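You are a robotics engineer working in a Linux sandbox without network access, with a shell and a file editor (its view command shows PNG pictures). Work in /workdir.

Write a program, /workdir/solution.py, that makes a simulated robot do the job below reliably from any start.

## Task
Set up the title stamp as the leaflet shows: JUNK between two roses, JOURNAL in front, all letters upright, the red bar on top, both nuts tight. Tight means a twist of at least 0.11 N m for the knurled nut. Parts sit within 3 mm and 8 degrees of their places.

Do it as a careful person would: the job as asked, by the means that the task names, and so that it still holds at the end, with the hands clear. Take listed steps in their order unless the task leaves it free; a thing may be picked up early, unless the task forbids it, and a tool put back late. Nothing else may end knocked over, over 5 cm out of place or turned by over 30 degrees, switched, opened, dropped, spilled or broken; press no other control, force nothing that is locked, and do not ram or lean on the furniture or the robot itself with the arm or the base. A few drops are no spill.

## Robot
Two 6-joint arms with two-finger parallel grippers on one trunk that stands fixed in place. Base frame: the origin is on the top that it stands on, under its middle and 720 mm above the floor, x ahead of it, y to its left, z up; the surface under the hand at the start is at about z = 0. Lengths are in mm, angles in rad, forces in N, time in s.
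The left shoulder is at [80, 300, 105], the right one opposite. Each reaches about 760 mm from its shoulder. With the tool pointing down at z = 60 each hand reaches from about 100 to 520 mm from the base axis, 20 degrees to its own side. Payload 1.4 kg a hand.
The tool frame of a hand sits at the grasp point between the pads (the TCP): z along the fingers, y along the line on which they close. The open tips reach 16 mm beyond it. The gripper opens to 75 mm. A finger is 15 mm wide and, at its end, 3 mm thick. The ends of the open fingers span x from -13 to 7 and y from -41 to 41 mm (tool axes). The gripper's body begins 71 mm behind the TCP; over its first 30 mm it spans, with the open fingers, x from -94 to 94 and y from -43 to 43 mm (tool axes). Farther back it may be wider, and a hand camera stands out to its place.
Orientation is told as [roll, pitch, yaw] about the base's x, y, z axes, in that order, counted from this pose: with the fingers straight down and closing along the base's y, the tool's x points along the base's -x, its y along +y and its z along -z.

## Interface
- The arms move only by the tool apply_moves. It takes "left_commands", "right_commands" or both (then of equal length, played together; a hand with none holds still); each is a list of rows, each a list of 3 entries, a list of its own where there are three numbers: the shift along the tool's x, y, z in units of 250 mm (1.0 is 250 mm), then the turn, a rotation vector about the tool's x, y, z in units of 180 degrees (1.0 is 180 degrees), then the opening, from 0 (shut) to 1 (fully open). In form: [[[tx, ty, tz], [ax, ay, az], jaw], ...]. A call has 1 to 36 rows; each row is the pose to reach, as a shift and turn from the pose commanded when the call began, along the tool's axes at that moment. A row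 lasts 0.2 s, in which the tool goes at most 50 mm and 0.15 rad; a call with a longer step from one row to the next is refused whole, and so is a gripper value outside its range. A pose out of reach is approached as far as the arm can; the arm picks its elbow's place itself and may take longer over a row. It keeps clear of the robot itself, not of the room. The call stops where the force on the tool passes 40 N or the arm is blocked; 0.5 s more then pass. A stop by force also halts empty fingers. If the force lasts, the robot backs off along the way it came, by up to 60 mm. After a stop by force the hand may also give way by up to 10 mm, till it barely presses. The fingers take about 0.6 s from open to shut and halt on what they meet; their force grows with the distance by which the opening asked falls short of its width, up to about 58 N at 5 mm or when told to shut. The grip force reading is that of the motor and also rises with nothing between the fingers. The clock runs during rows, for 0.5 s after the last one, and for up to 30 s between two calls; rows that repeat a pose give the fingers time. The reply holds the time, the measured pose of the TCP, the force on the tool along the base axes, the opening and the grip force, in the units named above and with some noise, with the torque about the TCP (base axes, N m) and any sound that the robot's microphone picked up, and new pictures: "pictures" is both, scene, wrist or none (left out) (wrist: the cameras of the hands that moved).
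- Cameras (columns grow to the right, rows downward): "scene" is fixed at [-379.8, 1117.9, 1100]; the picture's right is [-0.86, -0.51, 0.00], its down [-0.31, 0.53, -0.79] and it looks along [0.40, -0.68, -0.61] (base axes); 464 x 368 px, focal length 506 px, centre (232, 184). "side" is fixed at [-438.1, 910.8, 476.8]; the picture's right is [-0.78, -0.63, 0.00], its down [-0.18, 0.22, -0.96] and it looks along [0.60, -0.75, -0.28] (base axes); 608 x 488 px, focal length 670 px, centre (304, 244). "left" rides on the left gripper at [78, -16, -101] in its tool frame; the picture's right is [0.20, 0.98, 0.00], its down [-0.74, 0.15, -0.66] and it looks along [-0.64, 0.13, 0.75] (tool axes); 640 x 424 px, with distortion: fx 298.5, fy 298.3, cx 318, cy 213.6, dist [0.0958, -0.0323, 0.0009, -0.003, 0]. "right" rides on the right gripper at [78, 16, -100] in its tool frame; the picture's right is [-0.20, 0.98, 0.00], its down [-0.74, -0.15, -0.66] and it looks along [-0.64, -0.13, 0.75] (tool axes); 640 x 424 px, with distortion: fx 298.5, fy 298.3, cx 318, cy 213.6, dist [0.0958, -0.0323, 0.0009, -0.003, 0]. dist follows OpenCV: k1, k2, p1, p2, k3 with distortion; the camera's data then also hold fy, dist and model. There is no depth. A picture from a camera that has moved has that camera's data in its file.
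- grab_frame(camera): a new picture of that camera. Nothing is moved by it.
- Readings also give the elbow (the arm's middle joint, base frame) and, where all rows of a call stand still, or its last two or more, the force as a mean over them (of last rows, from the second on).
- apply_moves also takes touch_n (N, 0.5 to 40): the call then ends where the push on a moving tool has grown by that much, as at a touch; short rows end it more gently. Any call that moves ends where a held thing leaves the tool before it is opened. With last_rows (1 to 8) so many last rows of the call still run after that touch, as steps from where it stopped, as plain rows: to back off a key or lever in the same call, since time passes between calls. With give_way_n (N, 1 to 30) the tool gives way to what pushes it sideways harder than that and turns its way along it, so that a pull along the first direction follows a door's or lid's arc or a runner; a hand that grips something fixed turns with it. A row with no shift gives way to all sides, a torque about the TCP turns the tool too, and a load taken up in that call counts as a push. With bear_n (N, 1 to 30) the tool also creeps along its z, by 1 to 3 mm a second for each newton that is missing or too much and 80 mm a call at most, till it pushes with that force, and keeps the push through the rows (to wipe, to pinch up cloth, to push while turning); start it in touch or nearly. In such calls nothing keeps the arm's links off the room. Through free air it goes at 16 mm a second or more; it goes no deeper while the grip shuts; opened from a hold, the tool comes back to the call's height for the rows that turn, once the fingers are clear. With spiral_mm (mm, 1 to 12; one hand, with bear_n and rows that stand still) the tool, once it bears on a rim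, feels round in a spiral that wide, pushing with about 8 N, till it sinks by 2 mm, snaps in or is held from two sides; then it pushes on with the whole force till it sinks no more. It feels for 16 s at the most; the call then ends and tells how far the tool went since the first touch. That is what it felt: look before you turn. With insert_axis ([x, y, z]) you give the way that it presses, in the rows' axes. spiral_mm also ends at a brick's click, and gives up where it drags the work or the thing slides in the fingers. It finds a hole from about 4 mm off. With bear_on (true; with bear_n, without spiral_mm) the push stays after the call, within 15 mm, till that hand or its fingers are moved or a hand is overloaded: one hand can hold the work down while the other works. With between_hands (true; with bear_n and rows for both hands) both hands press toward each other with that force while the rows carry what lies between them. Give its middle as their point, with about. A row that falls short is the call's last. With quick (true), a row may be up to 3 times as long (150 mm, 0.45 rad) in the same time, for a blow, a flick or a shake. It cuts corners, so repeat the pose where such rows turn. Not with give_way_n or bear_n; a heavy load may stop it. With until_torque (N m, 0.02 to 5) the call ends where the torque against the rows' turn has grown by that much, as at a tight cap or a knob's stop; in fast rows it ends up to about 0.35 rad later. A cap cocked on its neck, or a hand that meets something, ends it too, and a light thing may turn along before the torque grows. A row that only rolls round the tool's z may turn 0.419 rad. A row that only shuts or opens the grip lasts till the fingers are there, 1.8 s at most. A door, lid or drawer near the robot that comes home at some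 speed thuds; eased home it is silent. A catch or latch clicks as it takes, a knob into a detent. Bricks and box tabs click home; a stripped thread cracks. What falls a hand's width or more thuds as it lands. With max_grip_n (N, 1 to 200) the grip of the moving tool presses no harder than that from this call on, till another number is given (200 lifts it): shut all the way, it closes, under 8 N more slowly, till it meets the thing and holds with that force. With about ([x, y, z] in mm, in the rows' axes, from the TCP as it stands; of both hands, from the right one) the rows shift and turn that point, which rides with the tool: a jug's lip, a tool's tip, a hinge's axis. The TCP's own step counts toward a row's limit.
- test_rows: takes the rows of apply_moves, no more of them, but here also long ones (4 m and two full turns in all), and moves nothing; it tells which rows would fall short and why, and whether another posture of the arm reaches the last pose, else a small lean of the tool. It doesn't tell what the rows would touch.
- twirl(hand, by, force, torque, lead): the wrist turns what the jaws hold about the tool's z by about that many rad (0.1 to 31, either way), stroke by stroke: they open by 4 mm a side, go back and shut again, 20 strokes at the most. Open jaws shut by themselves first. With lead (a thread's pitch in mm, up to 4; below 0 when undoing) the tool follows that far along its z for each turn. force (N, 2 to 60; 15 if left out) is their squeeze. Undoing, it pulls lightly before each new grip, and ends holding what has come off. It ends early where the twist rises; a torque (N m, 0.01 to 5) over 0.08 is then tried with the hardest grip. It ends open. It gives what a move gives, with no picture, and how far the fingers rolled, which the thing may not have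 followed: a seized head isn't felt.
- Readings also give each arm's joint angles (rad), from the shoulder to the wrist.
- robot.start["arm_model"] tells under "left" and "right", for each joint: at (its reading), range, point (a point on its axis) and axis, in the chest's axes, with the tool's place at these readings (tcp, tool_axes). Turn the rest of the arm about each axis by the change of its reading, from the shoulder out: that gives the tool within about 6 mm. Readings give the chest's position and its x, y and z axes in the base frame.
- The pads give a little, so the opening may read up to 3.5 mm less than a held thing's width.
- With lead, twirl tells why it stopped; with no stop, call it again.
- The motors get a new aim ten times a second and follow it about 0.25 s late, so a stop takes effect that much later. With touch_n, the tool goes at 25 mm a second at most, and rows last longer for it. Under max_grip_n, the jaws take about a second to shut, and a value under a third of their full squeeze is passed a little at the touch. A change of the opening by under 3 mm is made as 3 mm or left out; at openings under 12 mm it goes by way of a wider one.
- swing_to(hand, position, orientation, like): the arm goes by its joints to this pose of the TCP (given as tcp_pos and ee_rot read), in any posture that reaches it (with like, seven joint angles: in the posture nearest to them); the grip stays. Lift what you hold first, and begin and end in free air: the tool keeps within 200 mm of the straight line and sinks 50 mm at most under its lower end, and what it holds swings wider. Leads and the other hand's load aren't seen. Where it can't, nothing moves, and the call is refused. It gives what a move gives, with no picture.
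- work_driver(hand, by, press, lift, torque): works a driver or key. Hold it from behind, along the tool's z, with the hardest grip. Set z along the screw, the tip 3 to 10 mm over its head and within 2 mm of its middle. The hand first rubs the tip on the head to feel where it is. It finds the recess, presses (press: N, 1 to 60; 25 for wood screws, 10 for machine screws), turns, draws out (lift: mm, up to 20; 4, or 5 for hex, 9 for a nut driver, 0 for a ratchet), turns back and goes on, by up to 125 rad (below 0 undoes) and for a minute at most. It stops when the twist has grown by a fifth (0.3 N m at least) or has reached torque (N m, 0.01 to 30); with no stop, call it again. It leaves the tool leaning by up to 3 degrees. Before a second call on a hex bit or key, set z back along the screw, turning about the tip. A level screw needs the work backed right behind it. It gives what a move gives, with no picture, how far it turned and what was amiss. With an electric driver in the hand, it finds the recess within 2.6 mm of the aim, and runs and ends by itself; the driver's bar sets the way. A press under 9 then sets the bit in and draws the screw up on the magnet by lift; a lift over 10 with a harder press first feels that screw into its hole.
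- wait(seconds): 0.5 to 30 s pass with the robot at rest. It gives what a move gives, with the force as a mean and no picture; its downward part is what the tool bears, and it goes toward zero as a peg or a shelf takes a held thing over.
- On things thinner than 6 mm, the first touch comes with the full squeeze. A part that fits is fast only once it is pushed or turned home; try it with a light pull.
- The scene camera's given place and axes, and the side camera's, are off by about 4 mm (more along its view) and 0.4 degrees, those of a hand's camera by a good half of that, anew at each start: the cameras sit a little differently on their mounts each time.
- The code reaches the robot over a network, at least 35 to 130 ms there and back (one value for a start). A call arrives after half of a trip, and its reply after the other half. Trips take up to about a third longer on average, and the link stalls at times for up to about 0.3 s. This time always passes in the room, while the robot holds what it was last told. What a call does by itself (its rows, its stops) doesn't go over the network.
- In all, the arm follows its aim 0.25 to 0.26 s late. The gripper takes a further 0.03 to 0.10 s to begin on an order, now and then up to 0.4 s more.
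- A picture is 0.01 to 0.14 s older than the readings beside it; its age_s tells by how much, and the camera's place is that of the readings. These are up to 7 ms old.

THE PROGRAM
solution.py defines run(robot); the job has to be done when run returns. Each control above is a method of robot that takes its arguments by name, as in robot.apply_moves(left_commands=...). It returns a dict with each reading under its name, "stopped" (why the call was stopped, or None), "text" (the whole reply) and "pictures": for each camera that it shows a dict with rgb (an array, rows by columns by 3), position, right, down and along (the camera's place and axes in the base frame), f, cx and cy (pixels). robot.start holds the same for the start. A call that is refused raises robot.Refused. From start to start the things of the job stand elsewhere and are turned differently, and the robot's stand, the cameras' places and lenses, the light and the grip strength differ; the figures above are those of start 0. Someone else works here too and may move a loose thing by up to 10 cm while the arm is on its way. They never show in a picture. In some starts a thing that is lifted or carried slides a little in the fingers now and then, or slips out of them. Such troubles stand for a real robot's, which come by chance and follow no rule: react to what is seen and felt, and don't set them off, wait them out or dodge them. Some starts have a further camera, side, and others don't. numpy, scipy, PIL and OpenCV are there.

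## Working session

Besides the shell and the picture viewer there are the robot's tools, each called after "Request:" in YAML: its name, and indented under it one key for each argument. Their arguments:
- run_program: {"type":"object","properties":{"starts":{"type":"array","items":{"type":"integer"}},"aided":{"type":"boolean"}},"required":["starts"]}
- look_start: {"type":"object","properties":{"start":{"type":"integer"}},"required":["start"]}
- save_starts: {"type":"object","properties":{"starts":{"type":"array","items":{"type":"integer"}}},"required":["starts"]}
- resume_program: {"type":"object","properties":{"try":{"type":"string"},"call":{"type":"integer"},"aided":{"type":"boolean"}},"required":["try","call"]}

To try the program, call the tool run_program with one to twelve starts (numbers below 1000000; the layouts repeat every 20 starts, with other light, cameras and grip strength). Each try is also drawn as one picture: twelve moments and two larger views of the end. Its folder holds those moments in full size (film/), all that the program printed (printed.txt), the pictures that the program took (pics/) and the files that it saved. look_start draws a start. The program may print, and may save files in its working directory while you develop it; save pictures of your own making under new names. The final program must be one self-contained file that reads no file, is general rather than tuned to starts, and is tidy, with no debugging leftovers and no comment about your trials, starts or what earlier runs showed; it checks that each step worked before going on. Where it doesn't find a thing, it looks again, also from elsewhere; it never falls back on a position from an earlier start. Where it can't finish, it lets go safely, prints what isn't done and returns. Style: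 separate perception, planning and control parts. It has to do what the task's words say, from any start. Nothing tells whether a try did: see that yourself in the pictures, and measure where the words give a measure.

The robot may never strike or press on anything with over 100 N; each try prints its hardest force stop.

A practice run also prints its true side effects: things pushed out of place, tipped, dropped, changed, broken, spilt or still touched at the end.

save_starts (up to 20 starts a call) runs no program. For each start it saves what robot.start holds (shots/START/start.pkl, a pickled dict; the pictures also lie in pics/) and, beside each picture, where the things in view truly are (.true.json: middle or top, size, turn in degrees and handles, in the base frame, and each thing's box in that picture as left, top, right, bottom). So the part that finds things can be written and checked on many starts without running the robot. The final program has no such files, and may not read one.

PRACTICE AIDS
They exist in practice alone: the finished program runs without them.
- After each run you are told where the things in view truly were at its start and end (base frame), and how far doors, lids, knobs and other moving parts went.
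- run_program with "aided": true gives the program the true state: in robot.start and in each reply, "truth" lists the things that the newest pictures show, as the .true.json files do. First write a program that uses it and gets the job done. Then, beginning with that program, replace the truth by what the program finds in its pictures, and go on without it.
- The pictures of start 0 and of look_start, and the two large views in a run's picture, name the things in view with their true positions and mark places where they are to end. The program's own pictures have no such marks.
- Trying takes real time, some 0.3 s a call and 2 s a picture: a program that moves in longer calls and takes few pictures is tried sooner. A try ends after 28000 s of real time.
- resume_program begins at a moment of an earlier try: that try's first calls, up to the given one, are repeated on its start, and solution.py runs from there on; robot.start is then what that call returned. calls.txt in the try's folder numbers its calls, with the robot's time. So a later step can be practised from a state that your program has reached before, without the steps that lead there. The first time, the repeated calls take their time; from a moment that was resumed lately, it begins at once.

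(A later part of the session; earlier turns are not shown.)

```bash
cd /workdir; cat src/n_plan.py src/m_scene.py
```

```text
# ======================================================================================
# Planning: grasps and places
# ======================================================================================

CARRY_Z = LABEL_Z + 8.0         # nothing of the hand or its load travels lower than this
SURROUNDS = GROUND + [EASEL]
MOST_SLANT, MOST_ROLL = np.radians(49), 2.05
SPOTS = list(itertools.product((-70.0, 75.0, 115.0), np.arange(-330.0, 331, 30)))      # to set things down on


class Grasp:
    """The tool's pose in a thing's frame, the thing's width there, and how much wider the hand opens for it."""

    def __init__(self, place, width, room, cost):
        self.pose, self.width, self.room, self.cost = place, width, room, cost


def grasps_at(frame, width, pads, yaws, leans, rooms=(16,), yaw_cost=0.0):
    """Grasps that bring one of some points of the pads to the origin of a frame of the thing.

    Shallow grasps and those with little room cost more.
    """
    return [Grasp(frame @ tool_pose(0, 0, 0, yaw, np.radians(lean)) @ pose((-x, 0, -z)), width, room,
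                  yaw_cost * abs(np.sin(yaw)) + max(0, z - 12) ** 2 / 8 + max(0, 12 - room) / 2)
            for (x, z), yaw, lean, room in itertools.product(pads, np.arange(yaws) * 2 * np.pi / yaws, leans, rooms)]


class Handling:
    """How one kind of thing is taken and set down.

    grasps: for when it stands upright. rescue: grasps for when it has fallen.
    lying: its tilt when it lies on its side. rocking: the tilts from which it drops back upright.
    grip: the squeeze. slack: how much the hand opens to let it go. lift: how far it is raised straight up.
    marks: the points of it that have to meet their places.
    """

    def __init__(self, grasps, rescue, lying, rocking, grip, slack, lift, marks):
        self.grasps, self.rescue, self.lying, self.rocking = grasps, rescue, np.radians(lying), np.radians(rocking)
        self.grip, self.slack, self.lift, self.marks = grip, slack, lift, np.array(marks, float)


ALL_LEANS, RESCUE_PADS, RESCUE_ROOMS = range(-180, 180, 6), [(0, 11), (0, 14.5), (0, 18.5)], (12, 5)
HANDLING = {
    Stamp: Handling(
        grasps_at(pose((0, 0, -5)), 2 * STAMP_HALF, [(-2, 11), (-3.5, 11), (-5, 11)], 4, (0, 8, 16)),
        [grasp for z in (-6, -13, -21, -29, -35)
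         for grasp in grasps_at(pose((0, 0, z)), 2 * STAMP_HALF, RESCUE_PADS, 4, ALL_LEANS, RESCUE_ROOMS)]
        + grasps_at(pose(Stamp.MIDDLE) @ turned((np.pi / 2, 0, 0)), STAMP_LENGTH, RESCUE_PADS, 2, ALL_LEANS,
                    RESCUE_ROOMS),
        lying=90, rocking=(0, 3, 6, 9), grip=30, slack=6, lift=50, marks=[(0, 0, -STAMP_LENGTH)]),
    Bar: Handling(
        grasps_at(pose(Bar.MIDDLE), 2 * KNOB_R, [(-2, 7)], 8, (0, 10, 20, -10, -20), yaw_cost=8),
        grasps_at(pose(Bar.MIDDLE), 2 * KNOB_R, RESCUE_PADS[:2], 2, ALL_LEANS, RESCUE_ROOMS),
        lying=102, rocking=(0, 12, 24, 36, 48), grip=40, slack=12, lift=25,
        marks=[(0, y, -BAR_THICK) for y in (STUD_Y, -STUD_Y)]),
    Nut: Handling(
        grasps_at(pose((0, 0, -4)), 2 * NUT_R, [(0, 12)], 12, (0, 10), (14,)),
        grasps_at(pose(Nut.MIDDLE), 2 * NUT_R, RESCUE_PADS[:2] + [(0, 16)], 12, ALL_LEANS, RESCUE_ROOMS),
        lying=90, rocking=(0, 6, 12, 18), grip=30, slack=10, lift=25, marks=[(0, 0, -NUT_HEIGHT)]),
}


class Seat:
    """A place for a thing: its poses there (all equally good), given in the frame of `on` or of the kit.

    depth: how far the thing goes in below the rim. play: how far off it may be at the rim.
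    height: from how high above its place it comes straight down.
    """

    def __init__(self, place, turns=1, on=None, depth=0.0, play=2.0, height=12.0):
        self.places = [place @ level_pose(0, 0, 0, i * 2 * np.pi / turns) for i in range(turns)]
        self.on, self.depth, self.play, self.height = on, depth, play, height

    def goal(self, index=0):
        return self.places[index] if self.on is None else self.on.pose @ self.places[index]

    def holds(self, thing, shift, turn):
        """Whether the thing is in this place to within a shift and a turn."""
        misses = [twist_to(thing.pose, self.goal(index)) for index in range(len(self.places))]
        return any(np.linalg.norm(miss[:3]) < shift and np.linalg.norm(miss[3:]) < turn for miss in misses)


class Pocket(Seat):
    def __init__(self, glyph, x, y, holder):
        super().__init__(pose((x, y, LABEL_Z)), 4 if glyph == "*" else 1, holder, HOLDER_Z - MAT_Z, 0.65,
                         CARRY_Z - MAT_Z)
        self.glyph = glyph

    def is_filled_by(self, stamp):
        return stamp.glyph == self.glyph and self.holds(stamp, 2.6, np.radians(5.5))


def bar_seat(holder):
    return Seat(pose((0, 0, BAR_SEATED_Z)), 2, holder, STUD_Z - SHOULDER_Z, 0.5, 27)


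def nut_seat(holder, y):
    """The nut comes down from high enough for the stud to show under it."""
    return Seat(pose((0, 0, NUT_STARTED_Z)), 12, Stud(holder.pose @ pose((0, y, 0))), PILOT, 0.4, 32)


@functools.lru_cache
def hand_points(opening):
    """Points on the fingers and on the underside of the gripper's body, in the tool frame."""
    heights, far, thick = np.transpose(FINGER[::-1])
    fingers = [(x, sign * (opening / 2 + y), z) for z in np.arange(16, -63, -3.0) for sign in (1, -1)
               for x in np.linspace(np.interp(z, heights, far), FINGER_NEAR, 6)
               for y in (0, np.interp(z, heights, thick))]
    body = itertools.product(np.linspace(-94, 94, 25), np.linspace(-43, 43, 12), [-71])
    front = itertools.product([-94], np.linspace(-43, 43, 12), [-81, -91, -101])
    camera = itertools.product(np.linspace(55, 105, 6), np.linspace(-45, 45, 10), [-85, -105, -125])
    return np.array([*fingers, *body, *front, *camera])


def thing_points(thing, place):
    return np.concatenate([box.points() for box in thing.moved_to(place).boxes()])


def clearance(points, obstacles, enough=8.0):
    """The least distance between the points and the obstacles, or `enough` if it is more."""
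    least = enough
    low, high = points.min(0) - enough, points.max(0) + enough
    for box in obstacles:
        if (box.high > low).all() and (box.low < high).all():
            least = box.distance(points[points[:, 2] < box.top + enough]).min(initial=least)
    return least


def stance_cost(arm, tool, opening, obstacles):
    """How awkward it is for the hand to stand there; infinite where it would touch something."""
    roll, slant = abs(arm.roll_of(tool)), slant_of(tool)
    if roll > MOST_ROLL or slant > MOST_SLANT:
        return np.inf
    points = carry(tool, hand_points(opening))
    room = clearance(points, obstacles, 4.0)
    if room < 0.5:
        return np.inf
    stretch = plan_distance(tool[:3, 3], arm.base()) / 380
    cramp = max(0, 100 - np.linalg.norm(points[:, :2] - arm.base()[:2], axis=1).min()) / 25
    return 0.5 * (4 - room) ** 2 + (roll / 1.5) ** 4 + 5 * slant + stretch ** 4 + cramp ** 2


def resting(thing, spot, axes):
    """The pose with these axes in which the thing touches the mat, its middle over the spot."""
    place = pose(-axes @ thing.MIDDLE, axes)
    return pose((*spot, MAT_Z - thing_points(thing, place)[:, 2].min())) @ place


def free_places(thing, spot, axes, turns, obstacles):
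    """The poses, turned all ways round, in which the thing can rest on this spot with room round it."""
    place = resting(thing, (0, 0), axes)
    points = thing_points(thing, place)
    others = [box for box in obstacles if box.top > MAT_Z]
    moves = (level_pose(*spot, 0, i * 2 * np.pi / turns) for i in range(turns))
    return [move @ place for move in moves if clearance(carry(move, points), others, 15) >= 15]


# ======================================================================================
# Planning: transfers
# ======================================================================================

class Transfer:
    """One way for one arm to take a thing to a seat."""

    def __init__(self, cost, arm, thing, grasp, seat, index=0):
        self.cost, self.arm, self.thing, self.grasp, self.seat, self.index = cost, arm, thing, grasp, seat, index

    def is_in_reach(self):
        pick, put = self.thing.pose @ self.grasp.pose, self.seat.goal(self.index) @ self.grasp.pose
        tools = raised(put, self.seat.height), raised(pick, HANDLING[type(self.thing)].lift), put, pick
        return all(map(self.arm.reaches, tools)) and all(map(self.arm.clears_body, (put, pick)))


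def pick_cost(arm, thing, grasp, obstacles):
    return grasp.cost + stance_cost(arm, thing.pose @ grasp.pose, grasp.width + grasp.room, obstacles)


def put_cost(arm, thing, grasp, place, obstacles):
    openings = grasp.width, grasp.width + HANDLING[type(thing)].slack
    return max(stance_cost(arm, place @ grasp.pose, opening, obstacles) for opening in openings)


def plan_transfer(arms, thing, seat, obstacles):
    """The best way to take an upright thing to the seat without setting it down in between, or None."""
    options = []
    for arm, grasp in itertools.product(arms, HANDLING[type(thing)].grasps):
        cost = pick_cost(arm, thing, grasp, obstacles)
        for index in range(len(seat.places) if cost < np.inf else 0):
            total = cost + put_cost(arm, thing, grasp, seat.goal(index), obstacles)
            options.append(Transfer(total, arm, thing, grasp, seat, index))
    options = sorted((option for option in options if option.cost < np.inf), key=lambda option: option.cost)
    return next((option for option in options if option.is_in_reach()), None)


def plan_relay(arms, thing, seat, obstacles):
    """A way to set an upright thing on the mat so that it can then be taken to the seat, if one is given."""
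    def detour(spot):
        way = plan_distance(thing.middle(), spot) + (plan_distance(seat.goal()[:3, 3], spot) if seat else 0)
        return way + 3 * max(plan_distance(arm.base(), spot) for arm in arms)

    spots = (free_places(thing, spot, np.eye(3), 4, obstacles) for spot in sorted(SPOTS, key=detour))
    for places in itertools.islice(filter(None, spots), 12):
        options = []
        for place in places:
            first = plan_transfer(arms, thing, Seat(place), obstacles)
            second = first and seat and plan_transfer(arms, thing.moved_to(place), seat, obstacles)
            if first and (second or not seat):
                first.cost += second.cost + 4 if second else 0
                options.append(first)
        if options:
            return min(options, key=lambda option: option.cost)
    return None


def plan_next(arms, scene, things, seats):
    """The next move toward filling the first seat, from things that would all do for all the seats."""
    def best(thing, seat):
        obstacles = SURROUNDS + scene.obstacles(but=thing)
        return plan_transfer(arms, thing, seat, obstacles) or plan_relay(arms, thing, seat, obstacles)

    plans = [[best(thing, seat) for thing in things] for seat in seats[:len(things)]]
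    choices = [[row[i] for row, i in zip(plans, order)]
               for order in itertools.permutations(range(len(things)), len(plans))]
    choices = [choice for choice in choices if choice and choice[0]]
    return min(choices, key=lambda choice: sum(plan.cost if plan else 99 for plan in choice), default=[None])[0]


def rescue_moves(arms, thing, tilt, rocking, obstacles):
    """Ways to take a fallen thing and set it on the mat at this tilt, give or take the rocking; best first.

    The hand's closing line is level when it lets go, and the thing is tilted about that line.
    """
    options = []
    for grasp in HANDLING[type(thing)].rescue:
        slant, closing = slant_of(thing.pose @ grasp.pose), grasp.pose[:3, 1]
        lengthwise = abs(closing[2]) > 0.5
        if slant > MOST_SLANT or (lengthwise and not tilt):
            continue
        axes = np.eye(3)[:2] if lengthwise else [closing]
        for axis, way, extra in itertools.product(axes, (1, -1), {*rocking, *-np.array(rocking)}):
            attitude = rotation(axis * way * (tilt + extra))
            put_slant = slant_of(attitude @ grasp.pose[:3, :3])
            if put_slant < MOST_SLANT and (tilt or way > 0) and not (lengthwise and extra):
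                cost = grasp.cost + 2 * lengthwise + 8 * (slant ** 2 + put_slant ** 2) + 2 * abs(extra) / max(
                    rocking[-1], 0.1)
                options.append((cost, grasp, attitude))
    picks = []
    for cost, grasp, attitude in sorted(options, key=lambda option: option[0]):
        tool = resting(thing, (0, 0), attitude) @ grasp.pose
        if carry(tool, hand_points(grasp.width))[:, 2].min() > MAT_Z + 1.5:
            costs = [(cost + pick_cost(arm, thing, grasp, obstacles), arm) for arm in arms]
            picks += [(total, arm, grasp, attitude) for total, arm in costs
                      if total < np.inf and arm.reaches(raised(thing.pose @ grasp.pose, HANDLING[type(thing)].lift))]
        if len(picks) > 30:
            break
    for cost, arm, grasp, attitude in sorted(picks, key=lambda pick: pick[0])[:5]:
        bench = (115, 260 * SIDES[arm.side])
        for spot in sorted(SPOTS, key=lambda spot: plan_distance(spot, bench))[:10]:
            moves = [Transfer(cost + put_cost(arm, thing, grasp, place, obstacles), arm, thing, grasp, Seat(place))
                     for place in free_places(thing, spot, attitude, 12, obstacles)]
            yield from (move for move in sorted(moves, key=lambda move: move.cost)
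                        if move.cost < np.inf and move.is_in_reach())


def plan_righting(arms, thing, obstacles):
    """The next move toward standing a fallen thing up, or None.

    The hand takes it leaning one way and sets it down leaning the other, which makes a quarter
    turn at the most. Where there is no room for that, it first lays it in the open.
    """
    handling = HANDLING[type(thing)]

    def turn(fallen):
        if tilt_of(fallen.pose) < handling.lying + np.radians(28):
            return next(rescue_moves(arms, fallen, 0, handling.rocking, obstacles), None)
        return next(rescue_moves(arms, fallen, handling.lying, np.radians((0, 6, 9)), obstacles), None)

    def shift():
        tilt = np.pi if tilt_of(thing.pose) > np.radians(150) else handling.lying
        moves = itertools.islice(rescue_moves(arms, thing, tilt, (0,), obstacles), 40)
        return next((move for move in moves if turn(thing.moved_to(move.seat.goal()))), None)

    return turn(thing) or shift()


def plan_set_down(arm, obstacles):
    """A free place nearby for what the hand holds, upright or else as it is held; None if there is none."""
    spots = sorted(SPOTS, key=lambda spot: plan_distance(spot, arm.tool[:3, 3]))
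    for axes, spot in itertools.product((np.eye(3), arm.load.pose[:3, :3]), spots[:25]):
        for place in free_places(arm.load, spot, axes, 8, obstacles):
            tool = place @ inverse(arm.grip)
            if (stance_cost(arm, tool, round(arm.width() + 12), obstacles) < 6 + 5 * slant_of(tool)
                    and arm.reaches(raised(tool, 12)) and arm.clears_body(tool)):
                return Seat(place)
    return None


# ======================================================================================
# Planning: routes and places to look from
# ======================================================================================

def eased(arm, tool):
    """The pose, with the hand leant away from its arm as far as it takes to reach it."""
    bearing = arm.bearing(tool[:3, 3])
    for lean in np.arange(0, 0.6, 0.05):
        leant = nudged(tool, np.r_[0, 0, 0, lean * np.sin(bearing), -lean * np.cos(bearing), 0])
        if arm.reaches(leant):
            return leant
    return tool


def plan_route(arm, goal, obstacles):
    """Waypoints that lead up, across and down to the goal, clear of everything."""
    points = hand_points(round(max(arm.opening, arm.width())))
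    if arm.load:
        points = np.concatenate([points, thing_points(arm.load, arm.grip)])
    for floor in np.arange(CARRY_Z, CARRY_Z + 70, 6):
        ends = [eased(arm, raised(tool, max(0, floor - carry(tool, points)[:, 2].min()))) for tool in (arm.tool, goal)]
        if all(clearance(carry(tool, points), obstacles) > 6 for tool in [ends[0]] + arm.between(*ends, 8)):
            break
    way = [end for end, near in zip(ends, (arm.tool, goal)) if np.linalg.norm(twist_to(end, near)[:3]) > 2]
    return way + [goal]


def plan_look(arms, point, roll=None):
    """The arm and the pose from which to look at a point, with the wrist turned by `roll` or as suits."""
    arm = min(arms, key=lambda arm: plan_distance(arm.base(), point))
    bearing = arm.bearing(point)
    yaw = np.clip(0, bearing - 1.0, bearing + 1.0) if roll is None else bearing + roll
    for ahead in np.arange(0, 130, 20):
        tool = eased(arm, tool_pose(point[0] + ahead - 5 * np.cos(yaw), point[1] - 5 * np.sin(yaw), 130, yaw))
        if plan_distance(tool[:3, 3], arm.base()) > 150 and arm.reaches(tool) and arm.clears_body(tool):
            return arm, tool
    return None


# ======================================================================================
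# What is known of the loose things
# ======================================================================================

class Scene:
    """The loose things where they were last seen, and those that have gone from there."""

    def __init__(self):
        self.holder, self.things, self.missing = Holder(), [], []

    def all_of(self, kind):
        return [thing for thing in self.things if isinstance(thing, kind)]

    def near(self, kind, point, radius):
        return next((thing for thing in self.all_of(kind) if plan_distance(thing.middle(), point) < radius), None)

    def boxes(self, but=None):
        return boxes_of(thing for thing in self.things if thing is not but)

    def obstacles(self, but=None):
        return FIXED_BOXES + self.boxes(but)

    def locate(self, thing, view):
        return thing.locate(view, self.obstacles(but=thing))

    def forget(self, thing):
        self.things.remove(thing)
        self.missing.append(thing)

    def add(self, thing):
        """Enters a thing that has been found, and strikes off the missing one that it may be."""
        self.things.append(thing)
        alike = [other for other in self.missing if other.may_be(thing)]
        if alike:
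            former = min(alike, key=lambda other: plan_distance(other.middle(), thing.middle()))
            self.missing.remove(former)
            thing.inherit(former)

    def take_in(self, view):
        """Enters the things that one picture shows standing as they should."""
        found = [Stamp(label.pose, label.glyph) for label in find_labels(view)] + flat_nuts(view, self.obstacles())
        if not self.all_of(Bar):
            found += find_bars([view], self.boxes())
        for thing in found:
            if not self.near(type(thing), thing.middle(), 10):
                self.add(thing)
```

```bash
cd /workdir; cat src/p_arm.py src/q_skills.py
```

```text
# ======================================================================================
# Control: one arm
# ======================================================================================

class Arm:
    """Moves one hand to true poses in the kit frame, and keeps track of it by its camera."""
    ROW_SHIFT, ROW_TURN, ROW_ROLL, ROWS = 42.0, 0.13, 0.41, 22
    MOST_LAG = np.array([5, 5, 5, 0.025, 0.025, 0.025])

    def __init__(self, robot, side, scene):
        self.robot, self.side, self.scene = robot, side, scene
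        self.kinematics = Kinematics(robot.start, side)
        self.tracker, self.locked = Tracker(self.kinematics, np.eye(4)), False
        self.reply, self.opening = robot.start, FULL_OPENING
        self.command = self.reading()
        self.view = View(robot.start["pictures"][side], side, robot.start)
        self.nominal = self.mount = inverse(self.command) @ self.view.read
        self.tool, self.lag = self.command, np.zeros(6)
        self.load, self.grip, self.span = None, None, 0.0       # what it holds, that pose in the tool frame, its width

    def reading(self):
        axes = Rotation.from_euler("xyz", self.reply[self.side + "_ee_rot"]).as_matrix() @ TOOL_DOWN
        return pose(self.reply[self.side + "_tcp_pos"], axes)

    def width(self):
        return self.reply[self.side + "_width"]

    def base(self):
        """Where the arm stands, in the kit frame."""
        return carry(inverse(self.tracker.kit), self.kinematics.points[0])

    def bearing(self, point):
        return np.arctan2(*(np.asarray(point)[:2] - self.base()[:2])[::-1])

    def roll_of(self, tool):
        """How far the wrist is turned from its middle."""
        return wrapped(yaw_of(tool[:3, :3] @ TOOL_DOWN) - self.bearing(tool[:3, 3]))

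    def reaches(self, tool):
        return self.tracker.readings_for(tool @ self.mount, self.nominal)[1] > 0.04

    def clears_body(self, tool):
        """Whether the hand keeps clear of the robot's own body there, with some room to spare."""
        points = carry(tool, hand_points(FULL_OPENING))[:, :2]
        posts = self.base()[:2], inverse(self.tracker.kit)[:2, 3]
        gap, post = min(((np.linalg.norm(points - post, axis=1).min(), post) for post in posts), key=lambda p: p[0])
        if gap > 110:
            return True
        inward = np.r_[post - tool[:2, 3], 0] / plan_distance(post, tool[:3, 3])
        clear = tool_pose(*(self.base()[:2] + (280, 0)), 130)
        way = self.between(self.tool, clear, np.inf) + self.between(clear, pose(10 * inward) @ tool, np.inf)
        rows = [self._row(self.command, self._command_for(stage)) for stage in way[::-6][::-1]]
        return f"{len(rows)} (row" not in self.robot.test_rows(**{self.side + "_commands": rows})["text"]

    def holds(self, width):
        return -4 < self.width() - width < 3

    def _command_for(self, tool):
        angles, _ = self.tracker.readings_for(tool @ self.mount, self.nominal)
        if angles is None:
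            return self.command @ inverse(self.tool) @ tool
        return self.kinematics.forward(angles)

    def between(self, start, goal, step):
        """Poses along the straight way; the hand turns the way round that its wrist allows."""
        def split(tool):
            upright = tool[:3, :3] @ TOOL_DOWN
            bearing = self.bearing(tool[:3, 3])
            yaw = bearing + wrapped(yaw_of(upright) - bearing)
            return np.r_[tool[:3, 3], yaw, turn_of(rotation((0, 0, -yaw)) @ upright)]

        first, change = split(start), split(goal) - split(start)
        count = int(max(np.linalg.norm(change[:3]) / step, np.linalg.norm(change[3:]) / self.ROW_TURN)) + 1
        stages = [first + change * i / count for i in range(1, count + 1)]
        return [pose(s[:3], rotation((0, 0, s[3])) @ rotation(s[4:]) @ TOOL_DOWN) for s in stages]

    def move(self, *waypoints, opening=None, look=False, fine=False, step=ROW_SHIFT, hold=1, **options):
        """Goes through the waypoints; returns why it was stopped, or None.

        A fine move counts from where the hand was last seen, which cancels the joints' lag.
        """
        if opening is not None:
            self.opening = opening
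        lag = np.clip(twist_to(self._command_for(self.tool), self.command), -self.MOST_LAG, self.MOST_LAG) * fine
        commands, start = [], self.tool
        for goal in waypoints:
            commands += [nudged(self._command_for(tool), lag) for tool in self.between(start, goal, step)]
            commands += commands[-1:] * hold
            start = goal
        commands = commands or [self.command] * hold
        while commands:
            rows = self._rows(commands)
            self.call("apply_moves", look and not commands, **{self.side + "_commands": rows}, **options)
            stopped = self.reply["stopped"]
            if stopped:
                if look and commands:
                    self.look()
                return stopped
        return None

    def roll(self, angle, step=ROW_ROLL, look=False, **options):
        """Turns the hand about its own axis, clockwise from above; returns why it was stopped, or None."""
        angles = np.linspace(0, angle, int(abs(angle) / step) + 2)[1:]
        rows = [[[0, 0, 0], [0, 0, float(part / np.pi)], float(self.opening / FULL_OPENING)] for part in angles]
        self.command = self.command @ turned((0, 0, angle))
        self.call("apply_moves", look, **{self.side + "_commands": rows}, **options)
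        return self.reply["stopped"]

    def _row(self, origin, command):
        relative = inverse(origin) @ command
        return [(relative[:3, 3] / 250).tolist(), (turn_of(relative) / np.pi).tolist(),
                float(self.opening / FULL_OPENING)]

    def _rows(self, commands):
        """Takes the first commands off the list, as the rows of one call."""
        origin, rows = self.command, []
        while commands and len(rows) < self.ROWS:
            twist = twist_to(self.command, commands[0])
            excess = max(np.linalg.norm(twist[:3]) / 48, np.linalg.norm(twist[3:]) / 0.145)
            self.command = commands.pop(0) if excess <= 1 else nudged(self.command, twist / excess)
            rows.append(self._row(origin, self.command))
            if np.linalg.norm(rows[-1][1]) > 0.9:
                break
        return rows

    def call(self, control, look=False, **arguments):
        """Runs one of the robot's controls and takes in its reply."""
        if control == "apply_moves":
            arguments["pictures"] = "wrist" if look else "none"
        self.reply = getattr(self.robot, control)(**arguments)
        if self.reply["stopped"] or "bear_n" in arguments:
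            self.command = self.reading()
        if look:
            self._take_in(self.reply)
        else:
            angles = np.array(self.reply[self.side + "_joint angles"])[self.kinematics.joints]
            self.tool = self.tracker.camera(self.reading() @ self.nominal, angles) @ inverse(self.mount)

    def look(self):
        self.move(look=True)

    def _take_in(self, reply):
        self.view = View(reply["pictures"][self.side], self.side, reply)
        self.view.mask_hand(self.mount)
        if self.locked:
            if self.load:
                angles = self.view.angles[self.kinematics.joints]
                self.load.pose = self.tracker.camera(self.view.read, angles) @ inverse(self.mount) @ self.grip
            locate(self.view, self.tracker, self.scene.holder, self.scene.boxes())
        self.tool = self.view.camera @ inverse(self.mount)
        if self.load:
            self.load.pose = self.tool @ self.grip

    def calibrate(self):
        """Finds the camera's true place on the hand from the last picture of the open fingers."""
        offset = measure_mount(self.view, self.nominal)
        self.view.mask_hand(self.mount)
        if offset is not None:
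            self.mount = self.nominal @ nudged(np.eye(4), offset)
            self.tool = self.view.camera @ inverse(self.mount)
        return offset is not None

    def lock(self):
        """Finds the kit in the last picture."""
        tracker = lock_on(self.view, self.kinematics)
        if tracker:
            self.tracker, self.locked = tracker, True
        else:
            self.view.camera = self.view.read
        self.tool = self.view.camera @ inverse(self.mount)
        return self.locked


# ======================================================================================
# Control: taking, seating and screwing
# ======================================================================================

class Setback(Exception):
    """A step went wrong in a way that looking again and starting it anew may mend."""


class Hands:
    """Both arms; one works while the other keeps out of its way."""
    FIRST_LOOKS = [(270, 110, -0.3), (270, 30, -0.3), (220, 110, -0.6), (330, 110, -0.3), (270, 200, -0.6)]
    STROKE, MOST_STROKES = 3.1, 24
    RUN_GRIP, RUN_TORQUE, FINAL_GRIP, FINAL_TORQUE = 15, 0.12, 30, 0.22

    def __init__(self, robot, scene):
        self.scene, self.busy = scene, None
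        self.arms = [Arm(robot, side, scene) for side in SIDES]

    def find_bearings(self):
        """Has each arm measure its camera's mount and find the kit."""
        for arm in self.arms:
            sign = SIDES[arm.side]
            calibrated = arm.calibrate()
            self.use(arm)
            for x, y, yaw in self.FIRST_LOOKS:
                arm.move(tool_pose(x, sign * y, 150, sign * yaw), opening=0 if calibrated else None, look=True)
                calibrated = calibrated or arm.calibrate()
                if calibrated and arm.lock():
                    break
            else:
                raise Setback(f"the {arm.side} hand's camera doesn't find the holder")

    def use(self, arm):
        """Parks the arm that worked last, unless it is this one."""
        busy, self.busy = self.busy, None
        if busy and busy is not arm:
            home = inverse(busy.tracker.kit) @ tool_pose(215, SIDES[busy.side] * 320, 140)
            busy.move(*plan_route(busy, home, self.scene.obstacles()))
        self.busy = arm

    def travel(self, arm, goal, opening=None):
        self.use(arm)
        if opening is not None:
            arm.opening = opening
        stopped = arm.move(*plan_route(arm, goal, self.scene.obstacles(but=arm.load)), look=True)
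        self.check_hold(arm)
        if stopped:
            raise Setback(stopped)

    def look_at(self, point, rolls=(None,)):
        """Pictures of a point, taken with the wrist at each of these turns as far as that can be done."""
        views = []
        for roll in rolls:
            plan = plan_look(self.arms, point, roll)
            if plan:
                self.travel(*plan, opening=0)
                views += [plan[0].view] * plan[0].view.fitted
        return views

    def check_hold(self, arm):
        if arm.load and not arm.holds(arm.span):
            thing, arm.load = arm.load, None
            self.scene.forget(thing)
            raise Setback(f"the {thing} slipped out")

    def take(self, arm, thing, grasp):
        handling = HANDLING[type(thing)]

        def miss(height):
            return np.abs(twist_to(arm.tool, raised(thing.pose @ grasp.pose, height)))

        def approach(height, tolerance, **options):
            for _ in range(4):
                if (miss(height) < (tolerance, tolerance, 2 * tolerance, 0.05, 0.05, 0.05)).all():
                    return
                arm.move(raised(thing.pose @ grasp.pose, height), fine=True, look=True, **options)
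                self.scene.locate(thing, arm.view)
            if miss(height)[:3].max() > 3 * tolerance:
                raise Setback(f"the hand can't get at the {thing}")

        def sight():
            if not self.scene.locate(thing, arm.view):
                self.scene.forget(thing)
                raise Setback(f"the {thing} isn't where it was")

        def note_grip():
            arm.grip = thing.squared(inverse(arm.tool) @ thing.pose)
            thing.pose = arm.tool @ arm.grip

        self.travel(arm, raised(thing.pose @ grasp.pose, 25), opening=grasp.width + grasp.room)
        sight()
        approach(25, 3.5)
        if grasp.room < 10:
            approach(14, 1.0, touch_n=10)
        approach(0, 1.1, touch_n=10)
        before = arm.tool
        arm.move(opening=0, look=True, max_grip_n=handling.grip)
        if not arm.holds(grasp.width):
            self.scene.forget(thing)
            raise Setback(f"the hand missed the {thing}")
        if arm.tool[2, 3] - before[2, 3] > 0.8:     # it may have lifted the thing by an unknown part of that
            arm.move(opening=grasp.width + min(handling.slack, grasp.room))
            arm.move(opening=0, look=True, max_grip_n=handling.grip)
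        note_grip()
        self.scene.locate(thing, arm.view)
        note_grip()
        arm.load, arm.span = thing, grasp.width
        arm.move(raised(arm.tool, handling.lift), fine=True, step=15, look=True)
        self.review(arm)

    def review(self, arm, seat=None):
        """After a move with a load: where the load, the holder and the seat now are."""
        self.check_hold(arm)
        arm.load.follow(arm.view, arm.tool, self.scene.obstacles(but=arm.load))
        arm.grip = inverse(arm.tool) @ arm.load.pose
        for target in {self.scene.holder, seat and seat.on} - {None}:
            target.locate(arm.view, self.scene.boxes())

    def insert(self, arm, seat, index):
        """Brings the load over a seat that it has to go into or onto, and lets it in."""
        thing, marks = arm.load, HANDLING[type(arm.load)].marks
        aside = np.zeros(3)

        def tool_at(height):
            return pose(aside + (0, 0, height)) @ seat.goal(index) @ inverse(arm.grip)

        def offsets():
            return carry(thing.pose, marks) - carry(seat.goal(index), marks) - aside

        def go(height, **options):
            arm.move(tool_at(height), fine=True, look=True, **options)
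            self.review(arm, seat)

        def align(height, tolerance, **options):
            for _ in range(7):
                if np.abs(offsets()[:, :2]).max() < tolerance and np.abs(offsets()[:, 2] - height).max() < 2.5:
                    return
                go(height, **options)

        def is_in():
            return offsets()[:, 2].max() < max(seat.depth - 3, 2.0)

        self.travel(arm, tool_at(seat.height))
        self.review(arm, seat)
        for attempt, shift in enumerate(((0, 0), (0, 0), (0.9, 0), (-0.9, 0), (0, 0.9), (0, -0.9))):
            align(seat.height, 2.5)
            aside = arm.tool[:3, :2] @ shift * (1, 1, 0)
            align(seat.depth + 3, seat.play, touch_n=8)
            go(-1, touch_n=8)
            if not is_in() and attempt % 2 and offsets()[:, 2].min() < seat.depth + 3:
                arm.move(hold=10, look=True, bear_n=4, spiral_mm=3)
                self.review(arm, seat)
            if is_in():
                break
            if offsets()[:, 2].min() > seat.depth + 5 and attempt:
                raise Setback(f"something is in the way of the {thing}")
        else:
            raise Setback(f"the {thing} won't go into its place")
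        aside = np.zeros(3)
        for _ in range(2):
            if offsets()[:, 2].max() > 2.5:
                go(-1, touch_n=10)

    def set_down(self, arm, seat):
        """Lowers the load onto the mat till it touches."""
        def tool_at(height):
            return raised(seat.goal(), height) @ inverse(arm.grip)

        self.travel(arm, tool_at(seat.height))
        self.review(arm)
        arm.move(tool_at(seat.height), fine=True, look=True)
        for _ in range(3):
            before = arm.tool
            arm.move(tool_at(-7), fine=True, touch_n=7, step=5)
            if before[2, 3] - arm.tool[2, 3] < 1.5 or arm.tool[2, 3] < tool_at(1)[2, 3]:
                break
        self.check_hold(arm)

    def let_go(self, arm):
        thing, arm.load = arm.load, None
        arm.move(opening=arm.span + HANDLING[type(thing)].slack, hold=2)
        arm.move(raised(arm.tool, 28), fine=True, look=True, step=15)

    def transfer(self, plan):
        self.take(plan.arm, plan.thing, plan.grasp)
        if plan.seat.depth:
            self.insert(plan.arm, plan.seat, plan.index)
        else:
            self.set_down(plan.arm, plan.seat)
        plan.thing.pose = plan.seat.goal(plan.index)
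        self.let_go(plan.arm)

    def stand_by(self):
        """After a setback: sets down what is held, and brings the hand up."""
        arm = self.busy
        if arm is None or not arm.locked:
            return
        if arm.load is None:
            arm.move(opening=min(max(arm.width() + 8, arm.opening), FULL_OPENING), hold=2)
            arm.move(eased(arm, raised(arm.tool, max(0, 100 - arm.tool[2, 3]))), look=True, step=20)
            return
        thing, seat = arm.load, plan_set_down(arm, SURROUNDS + self.scene.obstacles(but=arm.load))
        with contextlib.suppress(Setback):
            if seat:
                self.set_down(arm, seat)
                thing.pose = seat.goal()
        if arm.load:
            self.let_go(arm)
            self.scene.forget(thing)

    def tighten(self, nut, stud_y):
        """Runs a nut that sits on its stud down, stroke by stroke, and tightens it."""
        arm = min(self.arms, key=lambda arm: plan_distance(arm.base(), (0, stud_y)))
        opening = 2 * NUT_R + HANDLING[Nut].slack

        def tool_at(height):
            x, y, z = nut.pose[:3, 3]
            return tool_pose(x, y, z + 8 + height, arm.bearing((x, y)) + self.STROKE / 2)

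        def measure():
            self.scene.holder.locate(arm.view, self.scene.boxes())
            nut.pose = level_pose(*carry(self.scene.holder.pose, (0, stud_y, 0))[:2], nut.pose[2, 3])
            if not nut.locate_on_stud(arm.view, 0.8):
                raise Setback("the nut isn't seen on its stud")

        def take_hold(force):
            for _ in range(4):
                measure()
                if (np.abs(twist_to(arm.tool, tool_at(0))[:3]) < 1.2).all():
                    break
                arm.move(tool_at(0), fine=True, look=True, touch_n=10)
            arm.move(opening=0, max_grip_n=force)
            if not arm.holds(2 * NUT_R):
                raise Setback("the hand missed the nut")

        def turn_back():
            arm.move(opening=opening)
            arm.roll(arm.roll_of(arm.tool) - self.STROKE / 2, look=True)

        self.travel(arm, tool_at(18), opening=opening)
        for count in range(self.MOST_STROKES):
            take_hold(self.RUN_GRIP)
            if count < 2 and nut.pose[2, 3] > NUT_DOWN_Z + 4:
                stopped = arm.roll(self.STROKE, step=0.3, bear_n=3)
            else:
                stopped = arm.roll(self.STROKE, until_torque=self.RUN_TORQUE)
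            nut.pose[2, 3] = max(NUT_DOWN_Z, nut.pose[2, 3] - LEAD * self.STROKE / (2 * np.pi))
            turn_back()
            if stopped and nut.pose[2, 3] < NUT_DOWN_Z + 2.5:
                take_hold(self.FINAL_GRIP)
                stopped = arm.roll(0.6, step=0.02, until_torque=self.FINAL_TORQUE)
                turn_back()
                if stopped:
                    arm.move(raised(arm.tool, 28), fine=True, look=True)
                    return
        raise Setback("the nut doesn't get tight")
```

```bash
cd /workdir; cat src/z_run.py dev/dbg.py dev/sum.py dev/load.py
```

```text
# ======================================================================================
# The job
# ======================================================================================

class Job:
    """The steps of the leaflet, each checked and tried anew after a setback."""
    SURVEY = [(5, -270), (5, -170), (105, -130), (105, 0), (105, 130), (5, 170), (5, 270)]
    SEARCH = list(itertools.product((-100, -25, 50, 125), range(-315, 316, 90)))
    ALL_ROUND = (-1.1, 0.0, 1.1)
    TRIES = 7

    def __init__(self, robot):
        self.scene = Scene()
        self.hands = Hands(robot, self.scene)
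        self.pockets = [Pocket(*pocket, self.scene.holder) for pocket in POCKETS]
        self.tight = set()

    # ---- Finding things and standing them up ----

    def survey(self):
        self.hands.find_bearings()
        for point in self.SURVEY:
            for view in self.hands.look_at(point):
                self.scene.take_in(view)

    def search(self, kind, start, is_found):
        """Looks all round one point after another, from `start` outward, till is_found() says so."""
        points = [start] + sorted(self.SEARCH, key=lambda point: plan_distance(point, start))
        while points and not is_found():
            point = points.pop(0)
            views = self.hands.look_at(point, self.ALL_ROUND)
            for thing in FINDERS[kind](views, self.scene.boxes()) if len(views) > 1 else []:
                if thing.is_upright() or plan_distance(thing.middle(), point) < 35:
                    self.scene.add(thing)
                else:
                    points.insert(0, thing.middle())

    def find_missing(self):
        while self.scene.missing:
            thing = self.scene.missing[0]
            self.search(type(thing), thing.middle(), lambda: thing not in self.scene.missing)
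            if thing in self.scene.missing:
                self.scene.missing.remove(thing)

    def restore(self):
        """Finds what has gone missing, and stands up what has fallen as far as it can be got at."""
        for _ in range(6):
            self.find_missing()
            plans = (plan_righting(self.hands.arms, thing, SURROUNDS + self.scene.obstacles(but=thing))
                     for thing in self.scene.things if not thing.is_upright())
            plan = next(filter(None, plans), None)
            if plan is None:
                return
            self.hands.transfer(plan)
            self.scene.forget(plan.thing)
        self.find_missing()

    def bring(self, kind, suits, seats):
        """Takes a thing that suits to the first of the seats; returns the last transfer."""
        def candidates():
            return [thing for thing in self.scene.all_of(kind) if thing.is_upright() and suits(thing)]

        def fallen():
            return [thing for thing in self.scene.all_of(kind) if not thing.is_upright()]

        self.search(kind, (50, 0), lambda: candidates() or fallen())
        things = candidates()
        if not things:
            raise Setback("it lies where the hand can't get at it" if fallen() else "it wasn't found")
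        for _ in range(3):
            plan = plan_next(self.hands.arms, self.scene, things, seats)
            if plan is None:
                break
            self.hands.transfer(plan)
            if plan.seat is seats[0]:
                return plan
            things = [plan.thing]
        raise Setback("no grasp was found for it")

    # ---- The steps ----

    def is_filled(self, pocket):
        return any(map(pocket.is_filled_by, self.scene.all_of(Stamp)))

    def check_stamp(self, stamp, view):
        if not self.scene.locate(stamp, view):
            self.scene.forget(stamp)

    def set_stamp(self, pocket):
        def is_free(stamp):
            return stamp.glyph == pocket.glyph and not any(other.is_filled_by(stamp) for other in self.pockets)

        if self.is_filled(pocket):
            return
        squatter = self.scene.near(Stamp, pocket.goal()[:3, 3], 16)
        if squatter and squatter.is_upright() and not is_free(squatter):
            plan = plan_relay(self.hands.arms, squatter, None, SURROUNDS + self.scene.obstacles(but=squatter))
            if plan is None:
                raise Setback(f"the {squatter} is in the way")
            self.hands.transfer(plan)
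        later = [other for other in self.pockets if other.glyph == pocket.glyph and not self.is_filled(other)]
        plan = self.bring(Stamp, is_free, [pocket] + [other for other in later if other is not pocket])
        self.check_stamp(plan.thing, plan.arm.view)
        if not self.is_filled(pocket):
            raise Setback(f"the {plan.thing} doesn't sit right")

    def check_rows(self):
        """Looks at the stamps in the holder once more."""
        for y in (35, -35):
            for view in self.hands.look_at((0, y)):
                self.scene.holder.locate(view, self.scene.boxes())
                for stamp in self.scene.all_of(Stamp):
                    if abs(stamp.middle()[1] - y) <= 37 and view.sees(carry(stamp.pose, 1.2 * LABEL_GRID)).all():
                        self.check_stamp(stamp, view)

    def set_bar(self):
        seat = bar_seat(self.scene.holder)

        def is_seated():
            bar = self.scene.near(Bar, (0, 0), 10)
            if bar and not any([self.scene.locate(bar, view) for view in self.hands.look_at((-10, 0))]):
                self.scene.forget(bar)
                raise Setback("the bar isn't seen on the studs")
            return bar and seat.holds(bar, 2.2, np.radians(2.5))

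        if not is_seated():
            self.bring(Bar, lambda bar: True, [seat])
            if not is_seated():
                raise Setback("the bar doesn't sit on both studs")

    def set_nut(self, y):
        def is_loose(nut):
            return all(plan_distance(nut.middle(), (0, stud_y)) > 5 for stud_y in (STUD_Y, -STUD_Y))

        nut = self.scene.near(Nut, (0, y), 5)
        if nut is None:
            others = [nut_seat(self.scene.holder, -y)] * (-y not in self.tight)
            plan = self.bring(Nut, is_loose, [nut_seat(self.scene.holder, y)] + others)
            nut = plan.thing
            if not nut.locate_on_stud(plan.arm.view, 3.5):
                self.scene.forget(nut)
                raise Setback("the nut isn't seen on its stud")
            if nut.pose[2, 3] < (NUT_STARTED_Z + NUT_DOWN_Z) / 2:
                nut.pose = level_pose(*nut.pose[:2, 3], NUT_DOWN_Z)
                nut.pose = nut.turned_over()
        if not nut.is_upright():
            raise Setback("the nut is upside down and slides over the thread")
        self.hands.tighten(nut, y)
        self.tight.add(y)

    def persist(self, step, *arguments):
        """Does a step; returns None, or what kept it from working."""
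        for _ in range(self.TRIES):
            try:
                self.restore()
                return step(*arguments)
            except Setback as setback:
                reason = str(setback)
                self.hands.stand_by()
        return reason

    def set_stamps(self):
        """Fills the back row, then the front row; returns what is still amiss."""
        reasons = {}
        for _ in range(3):
            for pocket in self.pockets:
                reasons[pocket] = self.persist(self.set_stamp, pocket)
            self.persist(self.check_rows)
            if all(map(self.is_filled, self.pockets)):
                break
        return [f"{Stamp(None, pocket.glyph)} ({reasons[pocket] or 'it does not sit right'})"
                for pocket in self.pockets if not self.is_filled(pocket)]

    def do(self):
        """Does the job; returns what isn't done."""
        self.survey()
        amiss = self.set_stamps()
        if amiss:
            return amiss + ["the bar", "the nuts"]
        reason = self.persist(self.set_bar)
        if reason:
            return [f"the bar ({reason})", "the nuts"]
        reasons = {side: self.persist(self.set_nut, sign * STUD_Y) for side, sign in SIDES.items()}
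        return [f"the {side} nut ({reason})" for side, reason in reasons.items() if reason]


def run(robot):
    job = Job(robot)
    try:
        undone = job.do()
    except (Setback, robot.Refused) as trouble:
        undone = [f"the rest of the job ({trouble})"]
        with contextlib.suppress(robot.Refused):
            job.hands.stand_by()
    with contextlib.suppress(robot.Refused):
        job.hands.use(None)
    print("Not done: " + "; ".join(undone) if undone else "The title stamp is set up.")


# ---- development only ----
import pickle as _pickle, traceback as _tb, time as _time
LOG = []
_F = open("dbg.txt", "w") if __name__ != "__main__" else None
np.set_printoptions(suppress=True, linewidth=200, precision=1)
def dbg(*a):
    print(*a, file=_F, flush=True)
def _fmt(t): return np.r_[t[:3], np.degrees(t[3:])]
_O = [None]; _T0 = _time.time()
class _Spy:
    def __init__(s, robot):
        s.robot = robot; s.start = robot.start; s.Refused = robot.Refused; s.old = []
        if 'REPLAY' in globals():
            D = _pickle.load(open(f'/workdir/runs/{REPLAY[0]}/log.pkl', 'rb')); s.start = D['start']; s.old = D['log'][:REPLAY[1]]
        T = [t for t in s.start.get('truth', []) if 'stamp' in t['name']]
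        if T:
            c = np.array([t['centre'] for t in T]); k = [t for t in T if t['name'] == 'letter k stamp']
            _O[0] = np.array(k[0]['centre']) - [35, -295, 27] if k else None
    def __getattr__(s, name):
        def f(**kw):
            if len(LOG) < len(s.old):
                r = dict(s.old[len(LOG)]['r']); r['pictures'] = {k: {**p, 'rgb': cv2.imdecode(p['rgb'], 1)} for k, p in r['pictures'].items()}
            else:
                r = getattr(s.robot, name)(**kw)
            e = dict(n=len(LOG) + 1, name=name, kw=kw, r={k: v for k, v in r.items() if k != 'pictures'})
            e['r']['pictures'] = {k: {**p, 'rgb': cv2.imencode('.png', p['rgb'])[1]} for k, p in r.get('pictures', {}).items()}
            LOG.append(e)
            return r
        return f
def _truth_of(thing, r):
    T = r.get('truth')
    if not T or _O[0] is None: return ''
    key = {'rose stamp': 'rose'}.get(str(thing), 'letter ' + thing.glyph.lower() if getattr(thing, 'glyph', None) else str(thing))
    c = thing.boxes()[0].middle[:3, 3] if not isinstance(thing, Bar) else carry(thing.pose, (0, 0, 12))
    T = sorted((t for t in T if key in t['name']), key=lambda t: np.linalg.norm(t['centre'] - _O[0] - c))
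    return f"TRUE d={T[0]['centre'] - _O[0] - c} tilt {T[0]['tilt']} vs {np.degrees(tilt_of(thing.pose)):.0f}" if T else 'TRUE -'
_call = Arm.call
def _logged_call(self, control, look=False, **kw):
    _call(self, control, look, **kw)
    e = LOG[-1]; r = self.reply; s = self.side
    e.update(side=s, tool=self.tool, command=self.command, camera=self.view.camera if look else None, mount=self.mount, grip=self.grip, holder=self.scene.holder.pose,
             load=str(self.load) if self.load else None, things=[copy.deepcopy(t.__dict__) | {'cls': type(t).__name__, 'held': t is self.load} for t in self.scene.things])
    up = self.tool[:3, :3] @ TOOL_DOWN; yaw = yaw_of(up)
    extra = {k: v for k, v in r.items() if not k.startswith(('left_', 'right_', 'chest', 'stopped')) and 'joints allow' not in k and k not in ('text', 'time', 'pictures', 'truth')}
    opts = ''.join(' ' + k[:5] for k in ('touch_n', 'bear_n', 'spiral_mm', 'until_torque') if k in kw)
    dbg(f"#{e['n']} t={r['time']:.0f} {s[0]}{opts} {'PIC' if look else ''}{'' if not look or self.view.fitted else '(nofit)'} {self.tool[:3,3]} y={np.degrees(yaw):.0f} {np.degrees(turn_of(rotation((0,0,-yaw))@up))[:2]} "
        f"F={r[s+'_wrist_force']} w={r[s+'_width']} {(r['stopped'] or '')[:90]} {extra or ''} {'REACH' if 'reach' in r['text'] else ''}"
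        + (f" m={carry(self.load.pose, HANDLING[type(self.load)].marks).ravel()} {_truth_of(self.load, r)}" if self.load and look else ''))
Arm.call = _logged_call
_init = Setback.__init__
def _setback(self, *a):
    _init(self, *a); dbg('SETBACK', *a)
Setback.__init__ = _setback
_transfer = Hands.transfer
def _logged_transfer(self, p):
    dbg(f'== {p.thing} {p.arm.side} {p.thing.pose[:3, 3]} -> {p.seat.goal(p.index)[:3, 3]} tilt {np.degrees(tilt_of(p.thing.pose)):.0f}>{np.degrees(tilt_of(p.seat.goal(p.index))):.0f} slant {np.degrees(slant_of(p.thing.pose @ p.grasp.pose)):.0f}>{np.degrees(slant_of(p.seat.goal(p.index) @ p.grasp.pose)):.0f} w{p.grasp.width:.0f}+{p.grasp.room} cost {p.cost:.1f} holder {_fmt(twist_to(np.eye(4), self.scene.holder.pose))[[0, 1, 5]]} wall {_time.time() - _T0:.0f}')
    _transfer(self, p)
Hands.transfer = _logged_transfer
_add = Scene.add
def _logged_add(self, t):
    was = len(self.missing); _add(self, t)
    if was or len(LOG) > 14: dbg(f'NOTE found {t} at {t.middle()} tilt {np.degrees(tilt_of(t.pose)):.0f} missing {was}>{len(self.missing)}', _truth_of(t, LOG[-1]['r']))
Scene.add = _logged_add
_run = run
def run(robot):
    robot = _Spy(robot)
    try:
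        _run(robot)
    except Exception:
        dbg(_tb.format_exc()); print(_tb.format_exc()[-300:])
    finally:
        dbg(f'END wall {_time.time() - _T0:.0f} cpu {_time.process_time():.0f}')
        _pickle.dump(dict(start=robot.start, log=LOG), open('log.pkl', 'wb'))
# compact summary of runs: setbacks, outside moves, slips
exec(open('/workdir/dev/load.py').read())
import re
def short(n): return n.replace('letter ','').replace(' stamp','').replace('knurled ','').replace('pressure ','')
np.set_printoptions(precision=1)
for d in sys.argv[1:]:
    D,L=loadrun(d); lines=open(f'/workdir/runs/{d}/dbg.txt').read().split('\n'); print('==',d,lines[-2]); out=[]; n=0
    for l in lines:
        if l.startswith('#'): n=int(l.split()[0][1:])
        if l.startswith(('SETBACK','NOTE','Traceback')): out.append((n,l[:110]))
    o=D.get('o')
    if o is not None:
        P=[[t['name'],np.array(t['centre'],float)-o,0] for t in D['start']['truth']]; prev=None
        for n,e in L.items():
            T=e['r'].get('truth') or []
            if e.get('camera') is None: continue
            for name in set(t['name'] for t in T):
                cs=[(np.array(t['centre'],float)-o,t) for t in T if t['name']==name]; ps=[p for p in P if p[0]==name]
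                if not ps or len(cs)>len(ps): continue
                order=min(itertools.permutations(ps,len(cs)),key=lambda q:sum(np.linalg.norm(p[1]-c[0])**.5 for p,c in zip(q,cs)))
                for p,(c,t) in zip(order,cs):
                    if np.linalg.norm(c-p[1])>4:
                        near=min(np.linalg.norm(L[m]['tool'][:3,3]-p[1]) for m in range(max(1,p[2]),n+1) if 'tool' in L[m])
                        if near>40: out.append((n,f'MOVED {short(name)} {p[1]} -> {c} tilt {t["tilt"]} (hand {near:.0f} off)'))
                    p[1],p[2]=c,n
            h=[t for t in things_of(e) if t.held]
            if h:
                t,dd=truth_near(e,o,h[0])
                if t is None: continue
                g=inverse(e['tool']); c=carry(g,t['centre']-o); rel=t['tilt']-np.degrees(tilt_of(h[0].pose))
                if prev is not None and prev[0]==e['load'] and np.linalg.norm(c-prev[1])>2.2: out.append((n,f'SLID {h[0]} by(tool) {c-prev[1]} tilt {t["tilt"]} z{e["tool"][2,3]:.0f} w{e["r"][e["side"]+"_width"]}'))
                prev=(e['load'],c)
            else: prev=None
    last=None;k=0
    for n,l in sorted(out):
        if l[:22]!=last and k<14: print('  #%d %s'%(n,l)); k+=1
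        last=l[:22]
import glob, pickle, sys, time
sys.path.insert(0,'/workdir/dev')
from mont import mont
for f in sorted(glob.glob('/workdir/src/[a-y]_*.py')): exec(compile(open(f).read(),f,'exec'))
np.set_printoptions(suppress=True, linewidth=170, precision=2)
def nominal(side):
    g=SIDES[side]
    return pose((78.33,-16.35*g,-100.95 if g>0 else -99.95),Rotation.from_matrix(np.array([[.203*g,.9792,0],[-.7388,.153*g,-.6563],[-.6427,.1333*g,.7545]]).T).as_matrix())
def bgr(v,sc=1):
    im=(v.image[...,::-1]*255).astype(np.uint8)
    return cv2.resize(im,None,fx=sc,fy=sc,interpolation=cv2.INTER_CUBIC) if sc!=1 else im.copy()
def dots(im,uv,col=(0,0,255),sc=1,r=1):
    for u in uv:
        if np.abs(u).max()<2000: cv2.circle(im,tuple(np.round(((u+.5)*sc-.5)*16).astype(int)),int(16*r),col,-1,cv2.LINE_AA,4)
    return im
def drawfit(fit,sc=1,im=None,k=0):
    v,ed,link=fit.sights[k]; i0=sum(len(x[1]) for x in fit.sights[:k])
    if im is None: im=bgr(v,sc)
    uv=v.pixels(carry(link@fit.place(fit.values),ed[:,:3]))
    if fit.count: m=fit.met[i0:i0+len(ed)]; dots(im,uv[m],(0,255,0),sc); dots(im,uv[~m],(0,0,255),sc)
    return im
def crop(im,u,h,sc=1):
    u=((np.clip(u,0,(640,424))+.5)*sc).astype(int); h=int(h*sc); return cv2.copyMakeBorder(im,h,h,h,h,0)[u[1]:u[1]+2*h,u[0]:u[0]+2*h].copy()
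def text(im,s,y=18): cv2.putText(im,s,(5,y),0,.55,(0,255,255),1,cv2.LINE_AA); return im
S5=(0,2,3,5,6,8,9,12,13,14,16,18)
def log5(s):
    L=pickle.load(open(f'/workdir/runs/005_start{s}/log.pkl','rb'))
    T=L[0]['r']['truth']; o=np.array([T[0]['centre'][0]-35,T[0]['centre'][1]-295,0]); V=[]
    for e in L[1:]:
        for k,p in e['r']['pictures'].items():
            v=View(p,k,e['r']); v.tag=e['tag']; v.truth=e['r']['truth']; v.mask_hand(nominal(k)); V.append(v)
    return L[0]['r'],o,V
def posed5(s):
    P=pickle.load(open('/tmp/poses5.pkl','rb')); st,o,V=log5(s)
    for side in SIDES:
        W=[v for v in V if v.side==side]; W=W[1:]+W[:1]
        for v,e in zip(W,P[s,side]): v.camera=e[3]
    return st,o,V
def tname(t): return '*' if 'rose' in t['name'] else t['name'].split()[1].upper()
def loadrun(d):
    D=pickle.load(open(f'/workdir/runs/{d}/log.pkl','rb')); L={e['n']:e for e in D['log']}
    T=D['start'].get('truth')
    if T: k=[t for t in T if t['name']=='letter k stamp']; D['o']=np.array(k[0]['centre'])-[35,-295,27] if k else None
    return D,L
def viewof(e):
    s=e['side']; p=dict(e['r']['pictures'][s]); p['rgb']=cv2.imdecode(p['rgb'],1)
    v=View(p,s,e['r']); v.camera=e['camera']; v.mask_hand(e['mount']); v.fitted=True; v.mount=e['mount']; return v
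def scatter(x,y,title,xr=None,yr=None,W=560,H=300,col=None):
    x=np.array(x);y=np.array(y); xr=xr or (x.min()-1e-6,x.max()+1e-6); yr=yr or (y.min()-1e-6,y.max()+1e-6)
    im=np.full((H,W,3),255,np.uint8); px=lambda a:int((a-xr[0])/(xr[1]-xr[0])*(W-20)+10); py=lambda b:int(H-10-(b-yr[0])/(yr[1]-yr[0])*(H-20))
    cv2.line(im,(px(0),0),(px(0),H),(190,190,190)); cv2.line(im,(0,py(0)),(W,py(0)),(190,190,190)); cv2.rectangle(im,(0,0),(W-1,H-1),(0,0,0))
    for i,(a,b) in enumerate(zip(x,y)): cv2.circle(im,(px(a),py(b)),2,(200,0,0) if col is None else col[i],-1)
    cv2.putText(im,f'{title} x[{xr[0]:.2f},{xr[1]:.2f}] y[{yr[0]:.2f},{yr[1]:.2f}]',(5,15),0,.45,(0,0,200),1,cv2.LINE_AA); return im
def things_of(e):
    out=[]
    for t in e['things']:
        c=globals()[t['cls']]; o=c.__new__(c); o.__dict__.update(t); out.append(o)
    return out
def truth_near(e,o,thing):
    key={'rose stamp':'rose'}.get(str(thing),'letter '+thing.glyph.lower() if getattr(thing,'glyph',None) else str(thing))
    c=thing.boxes()[0].middle[:3,3] if not isinstance(thing,Bar) else carry(thing.pose,(0,0,12))
    T=sorted((t for t in e['r'].get('truth') or [] if key in t['name']),key=lambda t:np.linalg.norm(t['centre']-o-c))
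    return (T[0],T[0]['centre']-o-c) if T else (None,None)
```

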